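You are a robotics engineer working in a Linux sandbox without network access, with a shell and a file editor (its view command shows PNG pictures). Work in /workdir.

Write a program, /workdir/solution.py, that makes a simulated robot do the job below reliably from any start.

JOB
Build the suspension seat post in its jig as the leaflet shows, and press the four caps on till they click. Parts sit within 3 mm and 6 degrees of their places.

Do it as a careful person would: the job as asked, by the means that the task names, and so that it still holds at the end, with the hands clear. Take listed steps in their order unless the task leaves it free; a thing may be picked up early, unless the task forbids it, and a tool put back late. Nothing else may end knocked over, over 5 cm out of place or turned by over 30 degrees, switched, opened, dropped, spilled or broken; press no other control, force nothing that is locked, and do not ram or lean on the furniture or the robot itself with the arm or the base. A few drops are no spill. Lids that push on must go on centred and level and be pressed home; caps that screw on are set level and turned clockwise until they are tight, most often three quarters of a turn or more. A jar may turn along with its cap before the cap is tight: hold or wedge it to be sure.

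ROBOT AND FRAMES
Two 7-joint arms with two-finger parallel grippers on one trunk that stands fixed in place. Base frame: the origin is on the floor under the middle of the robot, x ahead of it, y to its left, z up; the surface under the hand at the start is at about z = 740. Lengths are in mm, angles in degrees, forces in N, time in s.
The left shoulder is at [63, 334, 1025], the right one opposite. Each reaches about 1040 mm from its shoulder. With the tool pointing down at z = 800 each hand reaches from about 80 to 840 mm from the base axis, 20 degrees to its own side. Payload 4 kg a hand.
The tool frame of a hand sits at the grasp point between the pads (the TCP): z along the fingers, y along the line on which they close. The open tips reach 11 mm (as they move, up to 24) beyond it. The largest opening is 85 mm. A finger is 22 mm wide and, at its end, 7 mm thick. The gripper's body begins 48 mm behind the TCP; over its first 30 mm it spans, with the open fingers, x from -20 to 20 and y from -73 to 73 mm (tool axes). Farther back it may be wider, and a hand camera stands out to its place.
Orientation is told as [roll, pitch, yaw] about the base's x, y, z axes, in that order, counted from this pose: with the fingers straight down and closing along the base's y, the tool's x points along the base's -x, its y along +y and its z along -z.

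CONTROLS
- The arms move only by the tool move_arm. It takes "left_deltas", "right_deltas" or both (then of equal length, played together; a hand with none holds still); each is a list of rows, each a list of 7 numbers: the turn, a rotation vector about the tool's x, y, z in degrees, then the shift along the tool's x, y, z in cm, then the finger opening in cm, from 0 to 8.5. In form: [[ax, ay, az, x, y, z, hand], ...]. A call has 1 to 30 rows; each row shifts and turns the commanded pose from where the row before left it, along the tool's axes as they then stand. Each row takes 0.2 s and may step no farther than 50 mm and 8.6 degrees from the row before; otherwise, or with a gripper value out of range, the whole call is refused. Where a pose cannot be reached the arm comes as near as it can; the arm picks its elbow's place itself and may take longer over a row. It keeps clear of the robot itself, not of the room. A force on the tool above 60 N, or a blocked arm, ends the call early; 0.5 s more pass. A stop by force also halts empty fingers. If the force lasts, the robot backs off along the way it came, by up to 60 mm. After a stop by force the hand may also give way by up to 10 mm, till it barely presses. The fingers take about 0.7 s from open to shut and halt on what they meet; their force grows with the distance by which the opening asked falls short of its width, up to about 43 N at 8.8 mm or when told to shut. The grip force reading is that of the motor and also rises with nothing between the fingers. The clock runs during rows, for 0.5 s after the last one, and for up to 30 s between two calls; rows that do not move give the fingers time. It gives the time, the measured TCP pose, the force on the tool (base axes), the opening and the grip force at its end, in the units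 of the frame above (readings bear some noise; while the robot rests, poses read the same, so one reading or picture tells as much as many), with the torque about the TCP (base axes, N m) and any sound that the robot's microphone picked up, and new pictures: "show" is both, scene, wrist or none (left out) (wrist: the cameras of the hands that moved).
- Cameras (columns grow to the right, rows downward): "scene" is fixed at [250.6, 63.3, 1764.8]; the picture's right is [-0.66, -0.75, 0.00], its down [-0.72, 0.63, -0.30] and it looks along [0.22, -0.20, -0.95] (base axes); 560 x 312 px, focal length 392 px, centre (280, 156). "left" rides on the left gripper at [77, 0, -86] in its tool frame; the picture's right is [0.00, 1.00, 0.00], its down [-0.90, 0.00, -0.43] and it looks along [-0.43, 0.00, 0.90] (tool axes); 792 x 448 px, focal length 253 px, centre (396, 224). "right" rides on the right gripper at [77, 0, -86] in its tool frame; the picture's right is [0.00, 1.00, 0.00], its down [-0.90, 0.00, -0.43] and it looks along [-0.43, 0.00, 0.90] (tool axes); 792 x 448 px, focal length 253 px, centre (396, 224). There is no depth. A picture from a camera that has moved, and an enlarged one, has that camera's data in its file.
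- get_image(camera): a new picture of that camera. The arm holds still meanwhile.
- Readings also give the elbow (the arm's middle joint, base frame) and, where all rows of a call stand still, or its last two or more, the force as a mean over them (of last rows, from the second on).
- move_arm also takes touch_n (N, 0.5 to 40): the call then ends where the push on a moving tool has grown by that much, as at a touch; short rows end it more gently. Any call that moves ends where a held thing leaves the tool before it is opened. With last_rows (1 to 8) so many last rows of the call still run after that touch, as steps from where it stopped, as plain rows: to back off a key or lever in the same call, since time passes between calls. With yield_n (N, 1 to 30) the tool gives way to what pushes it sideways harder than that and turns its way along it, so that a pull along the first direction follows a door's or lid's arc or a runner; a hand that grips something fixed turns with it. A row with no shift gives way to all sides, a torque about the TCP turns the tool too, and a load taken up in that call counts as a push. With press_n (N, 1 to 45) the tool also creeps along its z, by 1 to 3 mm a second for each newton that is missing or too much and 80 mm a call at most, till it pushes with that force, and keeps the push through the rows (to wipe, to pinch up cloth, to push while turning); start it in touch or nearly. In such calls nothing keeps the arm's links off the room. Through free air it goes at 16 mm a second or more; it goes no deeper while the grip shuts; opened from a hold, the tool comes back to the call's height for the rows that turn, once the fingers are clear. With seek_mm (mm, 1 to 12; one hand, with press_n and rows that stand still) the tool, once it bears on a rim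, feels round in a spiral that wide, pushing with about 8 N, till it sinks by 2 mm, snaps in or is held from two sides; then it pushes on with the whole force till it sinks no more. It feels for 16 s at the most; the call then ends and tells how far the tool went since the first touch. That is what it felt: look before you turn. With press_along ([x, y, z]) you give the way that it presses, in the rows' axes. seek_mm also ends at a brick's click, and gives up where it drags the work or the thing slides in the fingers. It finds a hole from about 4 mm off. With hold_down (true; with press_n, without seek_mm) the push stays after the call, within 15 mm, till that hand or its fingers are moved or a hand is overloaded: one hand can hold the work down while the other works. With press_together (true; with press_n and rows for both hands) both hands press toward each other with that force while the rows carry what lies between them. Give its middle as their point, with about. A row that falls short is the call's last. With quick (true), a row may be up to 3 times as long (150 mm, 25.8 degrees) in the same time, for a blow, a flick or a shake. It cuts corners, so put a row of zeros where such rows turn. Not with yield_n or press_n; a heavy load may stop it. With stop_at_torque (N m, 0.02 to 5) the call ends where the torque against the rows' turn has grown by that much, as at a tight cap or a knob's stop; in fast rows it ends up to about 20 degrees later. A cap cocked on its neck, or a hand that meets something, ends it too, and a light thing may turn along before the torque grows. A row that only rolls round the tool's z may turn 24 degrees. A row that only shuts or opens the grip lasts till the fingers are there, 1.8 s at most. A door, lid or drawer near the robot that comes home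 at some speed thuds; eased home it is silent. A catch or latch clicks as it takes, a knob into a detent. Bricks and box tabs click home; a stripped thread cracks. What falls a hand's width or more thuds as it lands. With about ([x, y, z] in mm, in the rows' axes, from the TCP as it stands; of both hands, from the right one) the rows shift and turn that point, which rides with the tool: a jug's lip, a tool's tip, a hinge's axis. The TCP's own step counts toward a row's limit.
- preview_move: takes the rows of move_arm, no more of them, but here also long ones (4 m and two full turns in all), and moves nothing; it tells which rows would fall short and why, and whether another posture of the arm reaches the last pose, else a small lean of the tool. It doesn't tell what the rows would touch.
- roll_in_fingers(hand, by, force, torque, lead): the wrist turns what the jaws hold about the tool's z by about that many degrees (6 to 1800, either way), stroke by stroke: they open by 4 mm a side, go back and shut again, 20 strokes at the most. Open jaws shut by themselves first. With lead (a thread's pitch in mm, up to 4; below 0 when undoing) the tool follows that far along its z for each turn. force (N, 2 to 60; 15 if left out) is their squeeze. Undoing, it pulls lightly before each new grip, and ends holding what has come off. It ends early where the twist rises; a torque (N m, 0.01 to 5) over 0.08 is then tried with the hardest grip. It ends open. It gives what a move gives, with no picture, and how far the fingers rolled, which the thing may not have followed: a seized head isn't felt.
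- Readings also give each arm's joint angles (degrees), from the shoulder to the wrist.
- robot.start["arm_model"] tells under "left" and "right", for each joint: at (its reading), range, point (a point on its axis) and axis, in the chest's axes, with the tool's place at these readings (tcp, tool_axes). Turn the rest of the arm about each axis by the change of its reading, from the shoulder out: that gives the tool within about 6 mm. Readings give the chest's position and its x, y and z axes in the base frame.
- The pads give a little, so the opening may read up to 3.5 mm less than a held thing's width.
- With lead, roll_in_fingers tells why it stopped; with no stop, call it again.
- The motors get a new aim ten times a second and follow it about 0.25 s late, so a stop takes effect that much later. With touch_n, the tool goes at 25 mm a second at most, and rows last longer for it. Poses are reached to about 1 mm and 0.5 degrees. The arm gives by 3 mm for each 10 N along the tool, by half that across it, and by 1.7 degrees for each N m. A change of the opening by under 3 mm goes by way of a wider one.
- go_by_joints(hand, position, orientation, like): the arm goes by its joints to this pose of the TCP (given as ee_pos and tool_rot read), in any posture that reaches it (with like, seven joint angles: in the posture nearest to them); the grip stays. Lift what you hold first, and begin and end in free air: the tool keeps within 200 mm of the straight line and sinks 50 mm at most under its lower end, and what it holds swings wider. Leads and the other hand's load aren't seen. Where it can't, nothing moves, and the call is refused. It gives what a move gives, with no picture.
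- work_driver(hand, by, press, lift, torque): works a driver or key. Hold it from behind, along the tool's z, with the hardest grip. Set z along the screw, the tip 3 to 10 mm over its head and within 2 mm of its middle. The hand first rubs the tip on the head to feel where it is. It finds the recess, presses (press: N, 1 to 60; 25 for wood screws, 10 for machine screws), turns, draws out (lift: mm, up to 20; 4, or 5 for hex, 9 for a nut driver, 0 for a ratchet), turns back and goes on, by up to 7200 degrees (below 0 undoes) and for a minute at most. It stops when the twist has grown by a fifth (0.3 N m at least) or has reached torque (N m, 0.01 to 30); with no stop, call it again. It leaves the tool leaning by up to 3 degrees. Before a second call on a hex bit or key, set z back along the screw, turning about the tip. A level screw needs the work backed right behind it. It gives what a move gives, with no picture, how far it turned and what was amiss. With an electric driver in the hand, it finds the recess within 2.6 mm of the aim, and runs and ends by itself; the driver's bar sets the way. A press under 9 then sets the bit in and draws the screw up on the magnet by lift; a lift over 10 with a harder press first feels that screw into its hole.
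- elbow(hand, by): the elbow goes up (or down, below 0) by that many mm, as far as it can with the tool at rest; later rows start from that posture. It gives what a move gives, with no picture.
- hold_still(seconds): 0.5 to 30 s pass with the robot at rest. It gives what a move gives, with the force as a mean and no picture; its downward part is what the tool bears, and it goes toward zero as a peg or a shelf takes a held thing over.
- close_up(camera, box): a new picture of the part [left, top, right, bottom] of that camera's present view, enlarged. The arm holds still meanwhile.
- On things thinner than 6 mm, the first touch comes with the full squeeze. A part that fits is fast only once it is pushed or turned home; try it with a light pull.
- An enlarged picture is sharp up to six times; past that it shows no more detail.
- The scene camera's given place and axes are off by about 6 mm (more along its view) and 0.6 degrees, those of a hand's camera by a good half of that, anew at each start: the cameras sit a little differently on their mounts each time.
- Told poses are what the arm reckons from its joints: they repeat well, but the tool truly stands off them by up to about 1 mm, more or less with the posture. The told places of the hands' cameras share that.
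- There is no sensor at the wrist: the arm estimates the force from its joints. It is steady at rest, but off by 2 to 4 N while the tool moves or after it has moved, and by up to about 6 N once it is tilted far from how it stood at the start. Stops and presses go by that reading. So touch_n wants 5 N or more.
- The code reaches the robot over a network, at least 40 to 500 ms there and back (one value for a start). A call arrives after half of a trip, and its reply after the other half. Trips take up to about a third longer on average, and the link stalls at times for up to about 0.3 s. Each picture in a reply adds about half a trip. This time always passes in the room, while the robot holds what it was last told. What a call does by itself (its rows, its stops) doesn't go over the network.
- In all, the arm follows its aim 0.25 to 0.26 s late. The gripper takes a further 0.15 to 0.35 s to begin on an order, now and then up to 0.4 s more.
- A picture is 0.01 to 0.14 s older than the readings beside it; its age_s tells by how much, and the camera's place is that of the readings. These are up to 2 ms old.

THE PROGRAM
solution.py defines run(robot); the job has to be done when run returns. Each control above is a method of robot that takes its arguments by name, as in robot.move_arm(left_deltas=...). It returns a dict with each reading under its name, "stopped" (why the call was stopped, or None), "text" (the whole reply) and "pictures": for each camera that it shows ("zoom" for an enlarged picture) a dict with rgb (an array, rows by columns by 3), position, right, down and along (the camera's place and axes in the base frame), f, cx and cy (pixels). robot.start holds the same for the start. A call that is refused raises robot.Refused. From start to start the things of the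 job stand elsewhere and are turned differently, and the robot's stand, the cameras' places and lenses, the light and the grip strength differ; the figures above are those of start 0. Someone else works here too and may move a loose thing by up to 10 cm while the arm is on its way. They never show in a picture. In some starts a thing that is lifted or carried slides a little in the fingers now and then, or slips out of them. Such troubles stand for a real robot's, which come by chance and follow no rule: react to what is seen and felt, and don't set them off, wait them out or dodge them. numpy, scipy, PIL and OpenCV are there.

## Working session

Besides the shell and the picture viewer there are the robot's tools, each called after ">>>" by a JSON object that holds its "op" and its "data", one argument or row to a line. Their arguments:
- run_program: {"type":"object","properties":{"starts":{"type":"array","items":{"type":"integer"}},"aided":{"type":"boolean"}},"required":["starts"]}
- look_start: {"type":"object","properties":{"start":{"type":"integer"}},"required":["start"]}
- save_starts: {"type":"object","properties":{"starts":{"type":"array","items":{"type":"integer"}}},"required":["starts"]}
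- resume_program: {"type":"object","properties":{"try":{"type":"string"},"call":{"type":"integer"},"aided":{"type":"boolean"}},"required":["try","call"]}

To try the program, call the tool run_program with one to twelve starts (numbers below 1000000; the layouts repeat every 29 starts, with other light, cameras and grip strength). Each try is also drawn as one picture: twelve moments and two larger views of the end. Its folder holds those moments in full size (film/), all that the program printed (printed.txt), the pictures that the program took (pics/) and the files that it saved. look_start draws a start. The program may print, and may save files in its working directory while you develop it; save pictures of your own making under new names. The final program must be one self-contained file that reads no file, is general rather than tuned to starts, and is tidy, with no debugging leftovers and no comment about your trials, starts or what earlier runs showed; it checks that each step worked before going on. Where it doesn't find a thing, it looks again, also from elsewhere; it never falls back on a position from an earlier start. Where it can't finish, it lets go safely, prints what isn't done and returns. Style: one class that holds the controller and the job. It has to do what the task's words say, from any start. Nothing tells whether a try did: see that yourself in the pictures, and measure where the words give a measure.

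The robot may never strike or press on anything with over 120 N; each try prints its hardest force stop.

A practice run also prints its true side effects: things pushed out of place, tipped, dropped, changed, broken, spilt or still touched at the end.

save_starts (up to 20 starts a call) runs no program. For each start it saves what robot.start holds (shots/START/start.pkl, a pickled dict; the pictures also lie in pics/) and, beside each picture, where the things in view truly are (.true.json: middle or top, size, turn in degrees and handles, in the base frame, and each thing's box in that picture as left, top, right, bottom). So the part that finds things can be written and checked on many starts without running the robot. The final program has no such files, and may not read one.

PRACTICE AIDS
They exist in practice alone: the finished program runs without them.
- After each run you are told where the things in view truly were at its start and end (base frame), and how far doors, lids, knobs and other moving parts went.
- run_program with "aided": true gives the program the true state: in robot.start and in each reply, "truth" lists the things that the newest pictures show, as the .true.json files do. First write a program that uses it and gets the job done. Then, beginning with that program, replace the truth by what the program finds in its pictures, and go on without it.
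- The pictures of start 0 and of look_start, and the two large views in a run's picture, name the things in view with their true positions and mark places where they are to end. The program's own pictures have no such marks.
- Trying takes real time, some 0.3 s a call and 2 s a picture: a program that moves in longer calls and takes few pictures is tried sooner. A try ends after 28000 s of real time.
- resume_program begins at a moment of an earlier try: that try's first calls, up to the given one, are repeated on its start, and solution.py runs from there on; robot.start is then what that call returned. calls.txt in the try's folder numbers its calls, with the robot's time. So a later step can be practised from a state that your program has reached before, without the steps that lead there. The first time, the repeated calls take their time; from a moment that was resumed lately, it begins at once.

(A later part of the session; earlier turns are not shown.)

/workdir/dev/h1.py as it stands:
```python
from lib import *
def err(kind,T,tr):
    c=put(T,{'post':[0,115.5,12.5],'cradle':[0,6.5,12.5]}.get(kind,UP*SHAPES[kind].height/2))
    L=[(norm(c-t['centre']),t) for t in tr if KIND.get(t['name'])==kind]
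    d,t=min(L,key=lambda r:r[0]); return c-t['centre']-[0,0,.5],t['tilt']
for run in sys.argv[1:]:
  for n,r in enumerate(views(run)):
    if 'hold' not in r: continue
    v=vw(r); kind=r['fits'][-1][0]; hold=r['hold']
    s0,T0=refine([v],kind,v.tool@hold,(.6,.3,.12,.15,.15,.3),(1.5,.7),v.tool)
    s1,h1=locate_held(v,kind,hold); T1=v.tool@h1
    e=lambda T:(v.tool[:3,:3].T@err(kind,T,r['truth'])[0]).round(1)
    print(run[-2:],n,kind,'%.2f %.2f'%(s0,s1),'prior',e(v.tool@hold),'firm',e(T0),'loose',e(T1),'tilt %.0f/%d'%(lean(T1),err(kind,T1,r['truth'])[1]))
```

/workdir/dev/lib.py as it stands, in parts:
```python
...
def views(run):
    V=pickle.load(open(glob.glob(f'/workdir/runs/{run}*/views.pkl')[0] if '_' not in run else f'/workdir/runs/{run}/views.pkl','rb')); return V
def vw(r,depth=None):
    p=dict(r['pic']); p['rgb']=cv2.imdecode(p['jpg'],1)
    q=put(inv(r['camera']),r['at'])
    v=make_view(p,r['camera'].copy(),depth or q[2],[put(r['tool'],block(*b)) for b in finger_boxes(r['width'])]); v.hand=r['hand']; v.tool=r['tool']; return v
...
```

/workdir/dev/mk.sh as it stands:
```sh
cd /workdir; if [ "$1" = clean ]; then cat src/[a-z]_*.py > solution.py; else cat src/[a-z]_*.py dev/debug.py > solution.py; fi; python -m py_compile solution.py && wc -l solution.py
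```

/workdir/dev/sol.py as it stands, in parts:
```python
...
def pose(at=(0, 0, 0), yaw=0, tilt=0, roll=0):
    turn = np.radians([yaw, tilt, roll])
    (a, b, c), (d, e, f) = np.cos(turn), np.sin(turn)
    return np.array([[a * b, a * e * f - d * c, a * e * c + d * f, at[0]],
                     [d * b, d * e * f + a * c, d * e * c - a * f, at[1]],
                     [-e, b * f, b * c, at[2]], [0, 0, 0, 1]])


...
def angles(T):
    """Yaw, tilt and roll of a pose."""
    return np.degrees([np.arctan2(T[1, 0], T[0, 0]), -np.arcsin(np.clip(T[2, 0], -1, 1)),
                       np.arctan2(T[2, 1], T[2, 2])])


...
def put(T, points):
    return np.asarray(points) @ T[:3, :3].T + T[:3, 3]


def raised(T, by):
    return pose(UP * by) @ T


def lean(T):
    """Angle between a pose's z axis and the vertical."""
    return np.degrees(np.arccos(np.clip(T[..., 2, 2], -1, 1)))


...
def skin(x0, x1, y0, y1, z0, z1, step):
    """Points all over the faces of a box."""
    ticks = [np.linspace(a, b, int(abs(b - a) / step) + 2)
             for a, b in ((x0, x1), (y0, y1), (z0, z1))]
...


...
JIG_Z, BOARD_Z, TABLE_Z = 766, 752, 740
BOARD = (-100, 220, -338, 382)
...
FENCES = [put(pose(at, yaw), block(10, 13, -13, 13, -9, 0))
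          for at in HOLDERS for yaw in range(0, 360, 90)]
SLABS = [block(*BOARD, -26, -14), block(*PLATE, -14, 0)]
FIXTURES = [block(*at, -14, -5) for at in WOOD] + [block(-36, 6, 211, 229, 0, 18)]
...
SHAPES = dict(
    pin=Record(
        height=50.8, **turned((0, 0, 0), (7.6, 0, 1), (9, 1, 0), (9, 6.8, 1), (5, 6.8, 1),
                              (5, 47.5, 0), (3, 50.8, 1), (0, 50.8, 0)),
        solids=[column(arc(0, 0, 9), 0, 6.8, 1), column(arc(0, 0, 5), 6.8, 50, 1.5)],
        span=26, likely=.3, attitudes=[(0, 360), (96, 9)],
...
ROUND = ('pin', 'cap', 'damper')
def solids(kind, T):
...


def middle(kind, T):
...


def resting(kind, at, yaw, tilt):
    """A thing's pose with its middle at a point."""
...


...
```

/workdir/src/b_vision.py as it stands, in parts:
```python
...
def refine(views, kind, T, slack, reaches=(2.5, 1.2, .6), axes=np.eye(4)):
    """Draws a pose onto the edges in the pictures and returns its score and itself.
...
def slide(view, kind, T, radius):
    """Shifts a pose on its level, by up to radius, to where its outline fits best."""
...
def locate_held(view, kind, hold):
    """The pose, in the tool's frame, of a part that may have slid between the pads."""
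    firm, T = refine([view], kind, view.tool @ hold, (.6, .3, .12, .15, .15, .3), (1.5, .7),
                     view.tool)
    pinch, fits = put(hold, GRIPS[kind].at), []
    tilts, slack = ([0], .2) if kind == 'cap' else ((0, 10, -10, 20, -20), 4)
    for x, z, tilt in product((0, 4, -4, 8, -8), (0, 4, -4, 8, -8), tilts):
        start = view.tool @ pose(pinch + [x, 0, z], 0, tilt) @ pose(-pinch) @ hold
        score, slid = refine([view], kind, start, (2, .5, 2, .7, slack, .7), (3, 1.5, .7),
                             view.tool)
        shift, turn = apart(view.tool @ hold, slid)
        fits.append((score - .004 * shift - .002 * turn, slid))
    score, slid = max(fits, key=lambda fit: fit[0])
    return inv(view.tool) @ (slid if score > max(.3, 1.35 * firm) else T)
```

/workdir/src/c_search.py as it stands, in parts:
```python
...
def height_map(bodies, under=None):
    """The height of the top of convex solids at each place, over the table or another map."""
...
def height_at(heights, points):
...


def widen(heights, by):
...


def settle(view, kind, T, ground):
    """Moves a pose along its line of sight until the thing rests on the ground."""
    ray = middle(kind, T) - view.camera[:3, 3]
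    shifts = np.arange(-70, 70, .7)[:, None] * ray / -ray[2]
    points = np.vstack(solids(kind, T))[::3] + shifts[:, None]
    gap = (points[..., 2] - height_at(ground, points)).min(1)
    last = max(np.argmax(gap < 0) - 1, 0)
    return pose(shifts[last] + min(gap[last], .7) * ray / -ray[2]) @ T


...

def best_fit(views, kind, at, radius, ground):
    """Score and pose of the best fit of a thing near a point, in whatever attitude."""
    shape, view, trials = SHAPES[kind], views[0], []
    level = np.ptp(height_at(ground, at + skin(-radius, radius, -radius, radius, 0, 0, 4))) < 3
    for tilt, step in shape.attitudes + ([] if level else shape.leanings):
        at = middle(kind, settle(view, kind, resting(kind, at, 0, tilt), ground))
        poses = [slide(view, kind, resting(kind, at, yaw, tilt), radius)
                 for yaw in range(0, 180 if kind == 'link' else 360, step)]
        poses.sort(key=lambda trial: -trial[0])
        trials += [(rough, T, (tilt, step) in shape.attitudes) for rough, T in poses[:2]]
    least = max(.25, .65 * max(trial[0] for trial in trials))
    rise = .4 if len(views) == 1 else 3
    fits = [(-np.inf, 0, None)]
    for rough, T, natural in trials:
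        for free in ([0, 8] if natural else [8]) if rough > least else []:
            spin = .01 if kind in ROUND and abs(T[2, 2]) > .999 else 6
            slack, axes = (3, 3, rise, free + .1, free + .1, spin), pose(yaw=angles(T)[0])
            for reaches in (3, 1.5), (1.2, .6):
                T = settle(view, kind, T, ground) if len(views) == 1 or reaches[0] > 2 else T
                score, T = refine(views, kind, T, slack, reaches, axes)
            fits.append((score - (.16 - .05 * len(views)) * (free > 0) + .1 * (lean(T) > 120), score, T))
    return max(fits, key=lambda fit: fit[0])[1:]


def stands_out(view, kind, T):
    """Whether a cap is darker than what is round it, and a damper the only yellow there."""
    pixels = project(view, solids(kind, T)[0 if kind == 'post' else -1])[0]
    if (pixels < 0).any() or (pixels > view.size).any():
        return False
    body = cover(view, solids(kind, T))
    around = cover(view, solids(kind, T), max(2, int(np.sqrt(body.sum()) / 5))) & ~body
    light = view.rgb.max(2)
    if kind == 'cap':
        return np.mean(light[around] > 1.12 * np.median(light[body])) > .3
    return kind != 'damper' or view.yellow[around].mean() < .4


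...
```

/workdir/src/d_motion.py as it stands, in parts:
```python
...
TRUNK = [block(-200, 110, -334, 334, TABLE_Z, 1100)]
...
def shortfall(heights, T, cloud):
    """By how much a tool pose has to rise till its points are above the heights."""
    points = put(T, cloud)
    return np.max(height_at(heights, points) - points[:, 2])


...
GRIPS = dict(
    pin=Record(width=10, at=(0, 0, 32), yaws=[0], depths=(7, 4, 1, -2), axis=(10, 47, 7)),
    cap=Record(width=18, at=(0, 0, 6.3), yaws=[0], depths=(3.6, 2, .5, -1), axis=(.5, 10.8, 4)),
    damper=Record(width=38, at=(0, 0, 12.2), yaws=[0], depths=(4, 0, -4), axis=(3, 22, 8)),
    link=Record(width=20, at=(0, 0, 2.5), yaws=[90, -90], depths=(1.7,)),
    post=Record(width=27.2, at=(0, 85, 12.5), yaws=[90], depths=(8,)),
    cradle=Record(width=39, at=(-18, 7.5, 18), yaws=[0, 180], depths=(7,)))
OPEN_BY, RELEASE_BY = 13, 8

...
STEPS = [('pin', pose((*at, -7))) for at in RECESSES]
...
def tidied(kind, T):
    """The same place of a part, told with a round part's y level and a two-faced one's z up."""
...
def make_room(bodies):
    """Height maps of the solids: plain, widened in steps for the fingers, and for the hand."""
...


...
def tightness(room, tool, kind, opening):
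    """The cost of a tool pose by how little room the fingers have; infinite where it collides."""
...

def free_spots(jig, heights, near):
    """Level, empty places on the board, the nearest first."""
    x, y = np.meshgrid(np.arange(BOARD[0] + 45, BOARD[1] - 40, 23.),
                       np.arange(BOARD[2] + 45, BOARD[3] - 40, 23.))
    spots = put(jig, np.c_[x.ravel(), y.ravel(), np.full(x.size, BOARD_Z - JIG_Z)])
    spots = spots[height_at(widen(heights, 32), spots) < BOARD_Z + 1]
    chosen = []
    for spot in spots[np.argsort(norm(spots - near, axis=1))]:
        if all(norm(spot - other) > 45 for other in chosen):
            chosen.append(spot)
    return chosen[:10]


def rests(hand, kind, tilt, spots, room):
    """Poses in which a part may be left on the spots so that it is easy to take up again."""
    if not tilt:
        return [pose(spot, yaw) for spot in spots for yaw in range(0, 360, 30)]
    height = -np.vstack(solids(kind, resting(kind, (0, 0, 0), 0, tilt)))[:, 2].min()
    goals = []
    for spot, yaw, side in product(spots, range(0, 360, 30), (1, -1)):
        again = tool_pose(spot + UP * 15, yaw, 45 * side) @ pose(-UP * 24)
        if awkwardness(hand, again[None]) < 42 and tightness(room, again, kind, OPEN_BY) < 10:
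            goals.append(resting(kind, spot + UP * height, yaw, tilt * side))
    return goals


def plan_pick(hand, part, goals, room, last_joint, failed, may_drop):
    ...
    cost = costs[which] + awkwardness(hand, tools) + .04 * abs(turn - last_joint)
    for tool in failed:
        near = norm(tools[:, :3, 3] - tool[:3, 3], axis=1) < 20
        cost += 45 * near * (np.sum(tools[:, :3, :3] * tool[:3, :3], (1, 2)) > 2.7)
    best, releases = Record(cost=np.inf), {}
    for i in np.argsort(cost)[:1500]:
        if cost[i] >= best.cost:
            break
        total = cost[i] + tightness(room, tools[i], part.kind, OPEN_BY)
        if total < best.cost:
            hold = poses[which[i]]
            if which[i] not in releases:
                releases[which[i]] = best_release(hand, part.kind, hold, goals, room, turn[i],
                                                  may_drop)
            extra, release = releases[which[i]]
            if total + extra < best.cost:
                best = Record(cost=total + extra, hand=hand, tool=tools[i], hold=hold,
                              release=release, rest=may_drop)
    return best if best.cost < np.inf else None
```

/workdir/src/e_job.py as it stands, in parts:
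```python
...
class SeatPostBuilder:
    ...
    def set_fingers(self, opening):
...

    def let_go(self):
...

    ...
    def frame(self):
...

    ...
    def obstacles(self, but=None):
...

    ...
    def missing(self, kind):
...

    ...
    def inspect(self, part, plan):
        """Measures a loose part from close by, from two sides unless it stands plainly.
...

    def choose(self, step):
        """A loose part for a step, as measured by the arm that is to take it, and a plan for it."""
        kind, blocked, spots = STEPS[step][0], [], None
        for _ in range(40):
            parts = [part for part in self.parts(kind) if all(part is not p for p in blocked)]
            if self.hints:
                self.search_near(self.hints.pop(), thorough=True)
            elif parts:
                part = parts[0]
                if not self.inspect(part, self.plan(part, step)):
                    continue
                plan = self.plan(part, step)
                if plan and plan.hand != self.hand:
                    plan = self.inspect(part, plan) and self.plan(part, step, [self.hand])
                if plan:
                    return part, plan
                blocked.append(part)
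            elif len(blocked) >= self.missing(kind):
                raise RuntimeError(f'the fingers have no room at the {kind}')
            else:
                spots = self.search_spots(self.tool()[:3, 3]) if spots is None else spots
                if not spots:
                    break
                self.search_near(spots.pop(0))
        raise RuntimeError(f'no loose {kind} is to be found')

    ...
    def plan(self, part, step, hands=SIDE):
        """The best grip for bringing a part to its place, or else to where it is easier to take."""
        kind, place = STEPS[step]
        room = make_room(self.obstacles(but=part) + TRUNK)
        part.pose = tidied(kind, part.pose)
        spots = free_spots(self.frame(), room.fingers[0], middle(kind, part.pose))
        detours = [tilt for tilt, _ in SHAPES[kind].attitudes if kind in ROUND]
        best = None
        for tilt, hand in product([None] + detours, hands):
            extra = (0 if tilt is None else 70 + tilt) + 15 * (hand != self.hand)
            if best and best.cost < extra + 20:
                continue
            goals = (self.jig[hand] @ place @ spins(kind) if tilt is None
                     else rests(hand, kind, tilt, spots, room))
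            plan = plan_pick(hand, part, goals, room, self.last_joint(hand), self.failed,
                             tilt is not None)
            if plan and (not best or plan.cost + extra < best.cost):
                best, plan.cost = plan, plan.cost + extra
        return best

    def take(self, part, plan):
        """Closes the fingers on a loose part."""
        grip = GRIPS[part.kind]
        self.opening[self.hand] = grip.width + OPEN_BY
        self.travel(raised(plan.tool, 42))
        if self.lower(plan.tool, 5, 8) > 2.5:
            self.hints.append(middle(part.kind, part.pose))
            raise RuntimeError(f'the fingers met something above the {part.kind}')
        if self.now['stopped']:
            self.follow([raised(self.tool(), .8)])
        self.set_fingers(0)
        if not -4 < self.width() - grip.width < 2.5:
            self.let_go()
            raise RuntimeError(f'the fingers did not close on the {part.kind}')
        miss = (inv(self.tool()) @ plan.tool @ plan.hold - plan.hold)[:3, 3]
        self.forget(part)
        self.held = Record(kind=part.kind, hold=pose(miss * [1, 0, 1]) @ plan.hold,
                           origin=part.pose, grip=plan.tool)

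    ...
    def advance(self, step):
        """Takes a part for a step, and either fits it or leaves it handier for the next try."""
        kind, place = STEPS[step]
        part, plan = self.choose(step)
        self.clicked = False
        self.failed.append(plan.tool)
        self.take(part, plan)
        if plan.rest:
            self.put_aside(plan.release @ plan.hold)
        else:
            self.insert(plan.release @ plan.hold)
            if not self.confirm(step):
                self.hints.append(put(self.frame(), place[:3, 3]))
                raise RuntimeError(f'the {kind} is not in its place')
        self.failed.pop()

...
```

View /tmp/s.png

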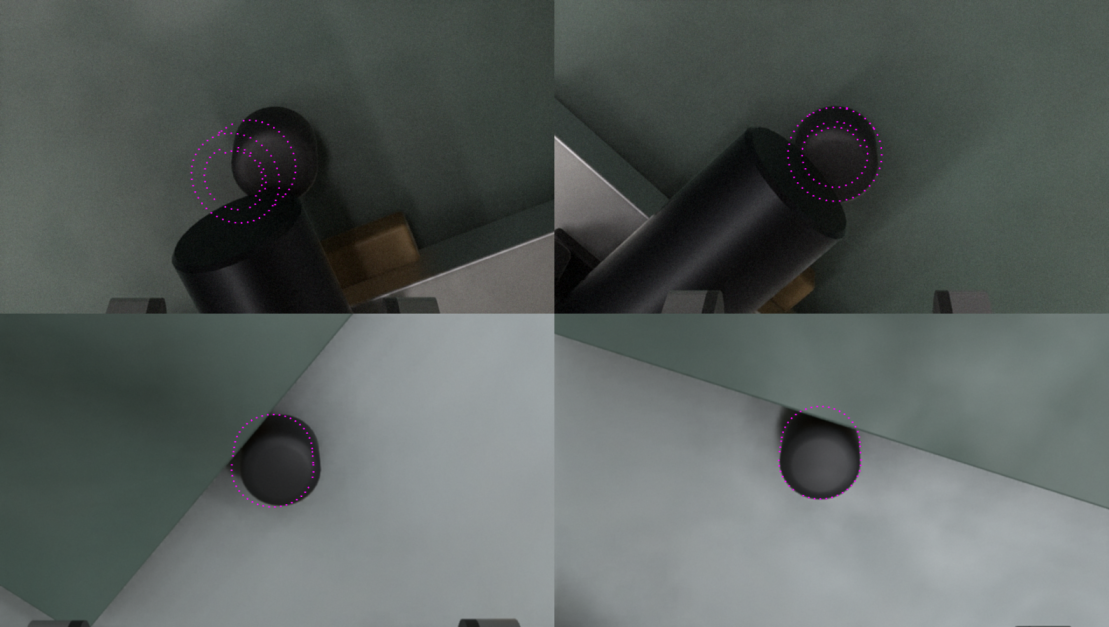

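```bash
cd /workdir && cat > dev/ed.py <<'EOF'
def sub(f,a,b):
    f='/workdir/'+f; s=open(f).read(); assert s.count(a)==1,(f,a,s.count(a)); open(f,'w').write(s.replace(a,b))
def cut(f,a,b,new):
    f='/workdir/'+f; s=open(f).read(); i=s.index(a); j=s.index(b,i) if b else len(s); open(f,'w').write(s[:i]+new+s[j:])
EOF
cd dev && python - <<'EOF'
from ed import *
f='src/c_search.py'
sub(f,'''def settle(view''','''def clearance(heights, points):
    """How far points stay above the heights; below 0 where they sink in."""
    return np.min(points[..., 2] - height_at(heights, points), -1)


def settle(view''')
sub(f,'''    points = np.vstack(solids(kind, T))[::3] + shifts[:, None]
    gap = (points[..., 2] - height_at(ground, points)).min(1)
''','''    gap = clearance(ground, np.vstack(solids(kind, T))[::3] + shifts[:, None])
''')
cut(f,'def best_fit','def stands_out','''def fit_on(views, kind, T, ground, free):
    """Refines the pose of a thing that rests on the ground, with so much freedom to lean."""
    spin = .01 if kind in ROUND and abs(T[2, 2]) > .999 else 6
    turns, axes = (free + .1, free + .1, spin), pose(yaw=angles(T)[0])
    rise = .4 if len(views) == 1 else 3
    T = refine(views, kind, settle(views[0], kind, T, ground), (3, 3, rise, *turns), (3, 1.5), axes)[1]
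    gap = clearance(ground, np.vstack(solids(kind, T)))
    if len(views) == 1:
        T = settle(views[0], kind, T, ground)
    elif abs(gap) < 4.5:
        T, rise = raised(T, -gap), .2
    return refine(views, kind, T, (3, 3, rise, *turns), (1.2, .6), axes)


def best_fit(views, kind, at, radius, ground):
    """Score and pose of the best fit of a thing near a point, in whatever attitude."""
    shape, view, trials = SHAPES[kind], views[0], []
    near = height_at(ground, at + skin(-radius, radius, -radius, radius, 0, 0, 4))
    levels, counts = np.unique(near.round(), return_counts=True)
    lower = [np.minimum(ground, level) for level, count in zip(levels[:-1], counts)
             if count > .08 * len(near) and kind in ROUND]
    for tilt, step in shape.attitudes + (shape.leanings if np.ptp(near) > 3 else []):
        at = middle(kind, settle(view, kind, resting(kind, at, 0, tilt), ground))
        poses = [slide(view, kind, resting(kind, at, yaw, tilt), radius)
                 for yaw in range(0, 180 if kind == 'link' else 360, step)]
        poses.sort(key=lambda trial: -trial[0])
        ways = [(ground, 8)]
        if (tilt, step) in shape.attitudes:
            ways += [(under, 0) for under in [ground] + lower]
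        trials += [(rough, T, *way) for rough, T in poses[:2] for way in ways]
    least = max(.25, .65 * max(trial[0] for trial in trials))
    fits = [(-np.inf, 0, None)]
    for rough, T, under, free in trials:
        if rough > least:
            score, T = fit_on(views, kind, T, under, free)
            points = np.vstack(solids(kind, T))
            hangs = kind in ROUND and height_at(ground, middle(kind, T)) < points[:, 2].min() - 3
            doubt = .16 - .05 * len(views) if free else .1 * (hangs or clearance(ground, points) < -3)
            fits.append((score - doubt + .1 * (lean(T) > 120), score, T))
    return max(fits, key=lambda fit: fit[0])[1:]


''')
f='src/d_motion.py'
sub(f,'''    points = put(T, cloud)
    return np.max(height_at(heights, points) - points[:, 2])
''','''    return -clearance(heights, put(T, cloud))
''')
sub(f,"OPEN_BY, RELEASE_BY = 13, 8","OPEN_BY, RELEASE_BY = (13, 7), 8")
sub(f,"tightness(room, again, kind, OPEN_BY) < 10","tightness(room, again, kind, 13) < 10")
sub(f,'''        total = cost[i] + tightness(room, tools[i], part.kind, OPEN_BY)
''','''        total, opening = min((cost[i] + 2 * (OPEN_BY[0] - by)
                              + tightness(room, tools[i], part.kind, by), by) for by in OPEN_BY)
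''')
sub(f,"release=release, rest=may_drop)","opening=opening, release=release, rest=may_drop)")
cut(f,'def free_spots','    chosen = []','''def free_spots(jig, heights, near, radius):
    """Level places on the board that are empty and stay so, the nearest first."""
    x, y = np.meshgrid(np.arange(BOARD[0] + 45, BOARD[1] - 40, 23.),
                       np.arange(BOARD[2] + 45, BOARD[3] - 40, 23.))
    spots = put(jig, np.c_[x.ravel(), y.ravel(), np.full(x.size, BOARD_Z - JIG_Z)])
    heights = height_map(solids('post', jig @ dict(STEPS)['post']), heights)
    spots = spots[height_at(widen(heights, radius), spots) < BOARD_Z + 1]
''')
f='src/e_job.py'
sub(f,"self.opening[self.hand] = grip.width + OPEN_BY","self.opening[self.hand] = grip.width + plan.opening")
sub(f,'''        kind, place = STEPS[step]
        room = make_room(self.obstacles(but=part) + TRUNK)
        part.pose = tidied(kind, part.pose)
        spots = free_spots(self.frame(), room.fingers[0], middle(kind, part.pose))
        detours = [tilt for tilt, _ in SHAPES[kind].attitudes if kind in ROUND]
        best = None
        for tilt, hand in product([None] + detours, hands):
''','''        kind, place = part.kind, STEPS[step][1]
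        room = make_room(self.obstacles(but=part) + TRUNK)
        part.pose = tidied(kind, part.pose)
        spots = free_spots(self.frame(), room.fingers[0], middle(kind, part.pose),
                           32 if kind in ROUND else 50)
        ways = [None] if kind == STEPS[step][0] else []
        ways += [tilt for tilt, _ in SHAPES[kind].attitudes if kind != 'post']
        best = None
        for tilt, hand in product(ways, hands):
''')
cut(f,"    def choose(self","            if self.hints:",'''    def in_the_way(self, step):
        """The loose parts that a step's part would lie on or shut in."""
        kind, place = STEPS[step]
        taken = widen(height_map(solids(kind, self.frame() @ place)), 14)
        return [part for part in self.loose if part.score > .5 and part.kind != 'post' and np.any(
            height_at(taken, np.vstack(solids(part.kind, part.pose))) > TABLE_Z)]

    def choose(self, step):
        """The next part to move for a step, as measured by the arm that takes it, and a plan."""
        kind, blocked, spots = STEPS[step][0], [], None
        for _ in range(40):
            parts = [part for part in self.in_the_way(step) + self.parts(kind)
                     if all(part is not other for other in blocked)]
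''')
sub(f,'''            elif len(blocked) >= self.missing(kind):''','''            elif len(self.parts(kind)) >= self.missing(kind):''')
sub(f,'''            self.let_go()
            raise RuntimeError(f'the fingers did not close''','''            self.set_fingers(grip.width + plan.opening)
            self.inspect(part, plan)
            raise RuntimeError(f'the fingers did not close''')
sub(f,'''        """Takes a part for a step, and either fits it or leaves it handier for the next try."""''','''        """Takes a part, and either fits it or leaves it where it serves the next try better."""''')
f='src/b_vision.py'
sub(f,'''    for x, z, tilt in product((0, 4, -4, 8, -8), (0, 4, -4, 8, -8), tilts):
''','''    for x, z, tilt in product(range(-12, 13, 4), range(-12, 13, 4), tilts):
        if firm > .72 or np.hypot(x, z) > 15:
            continue
''')
sub(f,"    pinch, fits = put(hold, GRIPS[kind].at), []","    pinch, fits = put(hold, GRIPS[kind].at), [(0, T)]")
sub(f,"else ((0, 10, -10, 20, -20), 4)","else ((0, 12, -12), 4)")
sub(f,"max(.3, 1.35 * firm)","max(.3, 1.4 * firm)")
EOF
cat > i1.py <<'EOF'
# re-fit all close looks of some runs against the truth
from lib import *
from h1e import err
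import re
for run in sys.argv[1:]:
    V=views(run); log=open(f'/workdir/runs/{run}/log.txt').read(); out=[]
    for kind,n in re.findall(r'  (?:inspect|REFUTED) (\w+) pic (\d+)',log):
        n=int(n); r=V[n]
        if kind not in ROUND or not r['truth']: continue
        J=r['jig'][r['hand']]; ground=widen(height_map([put(J,b) for b in SLABS+FIXTURES+FENCES]+[b for st in r['built'] for b in solids(STEPS[st][0],J@STEPS[st][1])]),-2)
        vs=[vw(x) for x in V[n-1:n+1] if norm(x['at']-r['at'])<1e-6]; t=time.time()
        s,T=max((best_fit(o,kind,r['at'],SHAPES[kind].span/2+12,ground) for o in ([vs,vs[::-1]] if len(vs)>1 else [vs])),key=lambda f:f[0])
        try: e,tl=err(kind,T,r['truth']); e0=err(kind,r['fits'][0][1],r['truth'])[0]
        except Exception: print(run,n,kind,'%.2f'%s,'no truth'); continue
        if kind=='damper' and abs(180-lean(T)-tl)<abs(lean(T)-tl): tl=180-tl
        if norm(e)>2 or norm(e0)>2 or abs(lean(T)-tl)>4 or s<.55: print(run,n,kind,len(vs),'%.2f'%s,e.round(1),'was',e0.round(1),'tilt %.0f/%d'%(lean(T),tl),'%.1fs'%(time.time()-t),flush=True)
EOF
sed -n '1,5p' h1.py > h1e.py; python -c "import lib"; export OMP_NUM_THREADS=1 OPENCV_FOR_THREADS_NUM=1; (python i1.py 013_start1 013_start4 013_start8 013_start9 > /tmp/a.txt 2>&1 & python i1.py 013_start12 013_start23 013_start25 013_start27 > /tmp/b.txt 2>&1; wait); cat /tmp/a.txt /tmp/b.txt; python -c "
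from lib import *
for run in ('013_start25',):
    V=views(run); r=V[-1]; ground=widen(height_map([put(r['jig'][r['hand']],b) for b in SLABS+FIXTURES]),-2)
    vs=[vw(x) for x in V[-2:]]
    for o in ([vs[0]],[vs[1]],vs,vs[::-1]):
        s,T=best_fit(o,'cap',r['at'],18,ground); print(run,s,middle('cap',T),lean(T))"
```

```text
013_start4 23 pin 2 0.50 [ 0.3 -1.1 -2.2] was [-0.1 -1.4 -1.4] tilt 104/102 0.3s
013_start4 26 pin 2 0.57 [-1.5 -0.9 -0.2] was [-0.9 -1.3 -2.6] tilt 96/96 0.3s
013_start9 27 pin 2 0.55 [ 0.2  0.3 -0.4] was [ 0.2  0.3 -2.1] tilt 57/58 1.1s
013_start9 57 cap 2 0.49 [-1.5  0.9 -0.2] was [-1.   0.8 -1.3] tilt 0/0 0.2s
013_start12 25 pin 2 0.50 [-0.2  0.3  0.1] was [0.2 0.3 2.3] tilt 0/0 0.5s
013_start12 67 cap 2 0.67 [ 0.8 -0.8  0.1] was [ 0.7 -0.3  2.3] tilt 4/0 0.5s
013_start23 17 pin 2 0.48 [-0.1 -0.9  0. ] was [ 0.3 -1.   3.2] tilt 0/0 0.9s
013_start23 21 pin 2 0.50 [-0.7 -0.6  0.1] was [-0.5 -0.9  2.3] tilt 0/0 0.7s
013_start25 20 pin 2 0.52 [ 0.2 -0.1 -0.1] was [ 0.1 -0.1 -0.2] tilt 96/96 0.3s
013_start25 28 pin 1 0.77 [-2.2 -0.1 -0. ] was [-2.2 -0.1 -0. ] tilt 0/0 0.3s
013_start27 26 pin 2 0.55 [ 0.4 -0.2  0.1] was [ 0.7 -0.4  2.1] tilt 0/0 0.7s
013_start25 0.7872782272217685 [534.71 369.97 746.25] 0.004366383736676537
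013_start25 0.7153470962725046 [534.73 369.26 746.24] 0.004130757810442338
013_start25 0.6434617847527252 [534.63 369.85 746.29] 0.001803726303716746
013_start25 0.6433838716147073 [534.63 369.85 746.29] 0.0018614771811791598
```

```bash
cd /workdir/dev && python - <<'EOF'
from ed import *
f='src/c_search.py'
cut(f,'def fit_on','def best_fit','''def fit_on(views, kind, T, ground, free):
    """Refines the pose of a thing that rests on the ground, with so much freedom to lean."""
    spin = .01 if kind in ROUND and abs(T[2, 2]) > .999 else 6
    turns, axes = (free + .1, free + .1, spin), pose(yaw=angles(T)[0])
    T, rise = settle(views[0], kind, T, ground), .4 if len(views) == 1 else 3
    T = refine(views, kind, T, (3, 3, rise, *turns), (3, 1.5), axes)[1]
    if len(views) == 1:
        T = settle(views[0], kind, T, ground)
        return refine(views, kind, T, (3, 3, rise, *turns), (1.2, .6), axes)
    gap = clearance(ground, np.vstack(solids(kind, T)))
    if abs(gap) < 4.5:
        T, rise = raised(T, -gap), .2
    T = refine(views, kind, T, (3, 3, rise, *turns), (1.5, 1.2), axes)[1]
    scores = [refine([view], kind, T, (.7, .7, .1, .1, .1, .1), (1.2, .6))[0] for view in views]
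    return np.mean(scores), T


''')
EOF
python -c "import lib"; export OMP_NUM_THREADS=1 OPENCV_FOR_THREADS_NUM=1; (python i1.py 013_start1 013_start4 013_start8 013_start9 > /tmp/a.txt 2>&1 & python i1.py 013_start12 013_start23 013_start25 013_start27 > /tmp/b.txt 2>&1; wait); cat /tmp/a.txt /tmp/b.txt; sh mk.sh
```

```text
013_start1 63 cap 2 0.97 [ 0.8  0.5 -2.4] was [-0.   0.4 -0.1] tilt 0/0 0.9s
013_start4 23 pin 2 0.56 [ 0.3 -1.3 -2.2] was [-0.1 -1.4 -1.4] tilt 104/102 0.6s
013_start4 26 pin 2 0.61 [-1.5 -0.9 -0.4] was [-0.9 -1.3 -2.6] tilt 96/96 0.5s
013_start8 66 cap 2 0.95 [ 0.6 -0.1 -2.3] was [-0.6 -0.2 -0.2] tilt 0/0 0.7s
013_start9 27 pin 2 0.69 [ 0.1  0.4 -0.6] was [ 0.2  0.3 -2.1] tilt 57/58 1.1s
013_start9 57 cap 2 0.49 [-1.5  0.9 -0.2] was [-1.   0.8 -1.3] tilt 0/0 0.3s
013_start9 70 cap 2 0.91 [-1.3 -0.  -2.2] was [-0.7  0.  -0.2] tilt 0/0 0.7s
013_start12 25 pin 2 0.71 [-0.1  0.1  0.4] was [0.2 0.3 2.3] tilt 0/0 0.8s
013_start12 67 cap 2 0.94 [ 0.5 -0.6  0.2] was [ 0.7 -0.3  2.3] tilt 0/0 0.8s
013_start23 17 pin 2 0.74 [-0.  -0.7  0.3] was [ 0.3 -1.   3.2] tilt 0/0 0.7s
013_start23 21 pin 2 0.68 [-0.5 -0.6  0.3] was [-0.5 -0.9  2.3] tilt 0/0 0.7s
013_start25 20 pin 2 0.53 [ 0.3 -0.  -0. ] was [ 0.1 -0.1 -0.2] tilt 96/96 0.3s
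013_start25 28 pin 1 0.77 [-2.2 -0.1 -0. ] was [-2.2 -0.1 -0. ] tilt 0/0 0.2s
013_start27 26 pin 2 0.70 [ 0.6 -0.1  0.3] was [ 0.7 -0.4  2.1] tilt 0/0 0.6s
1550 solution.py
```

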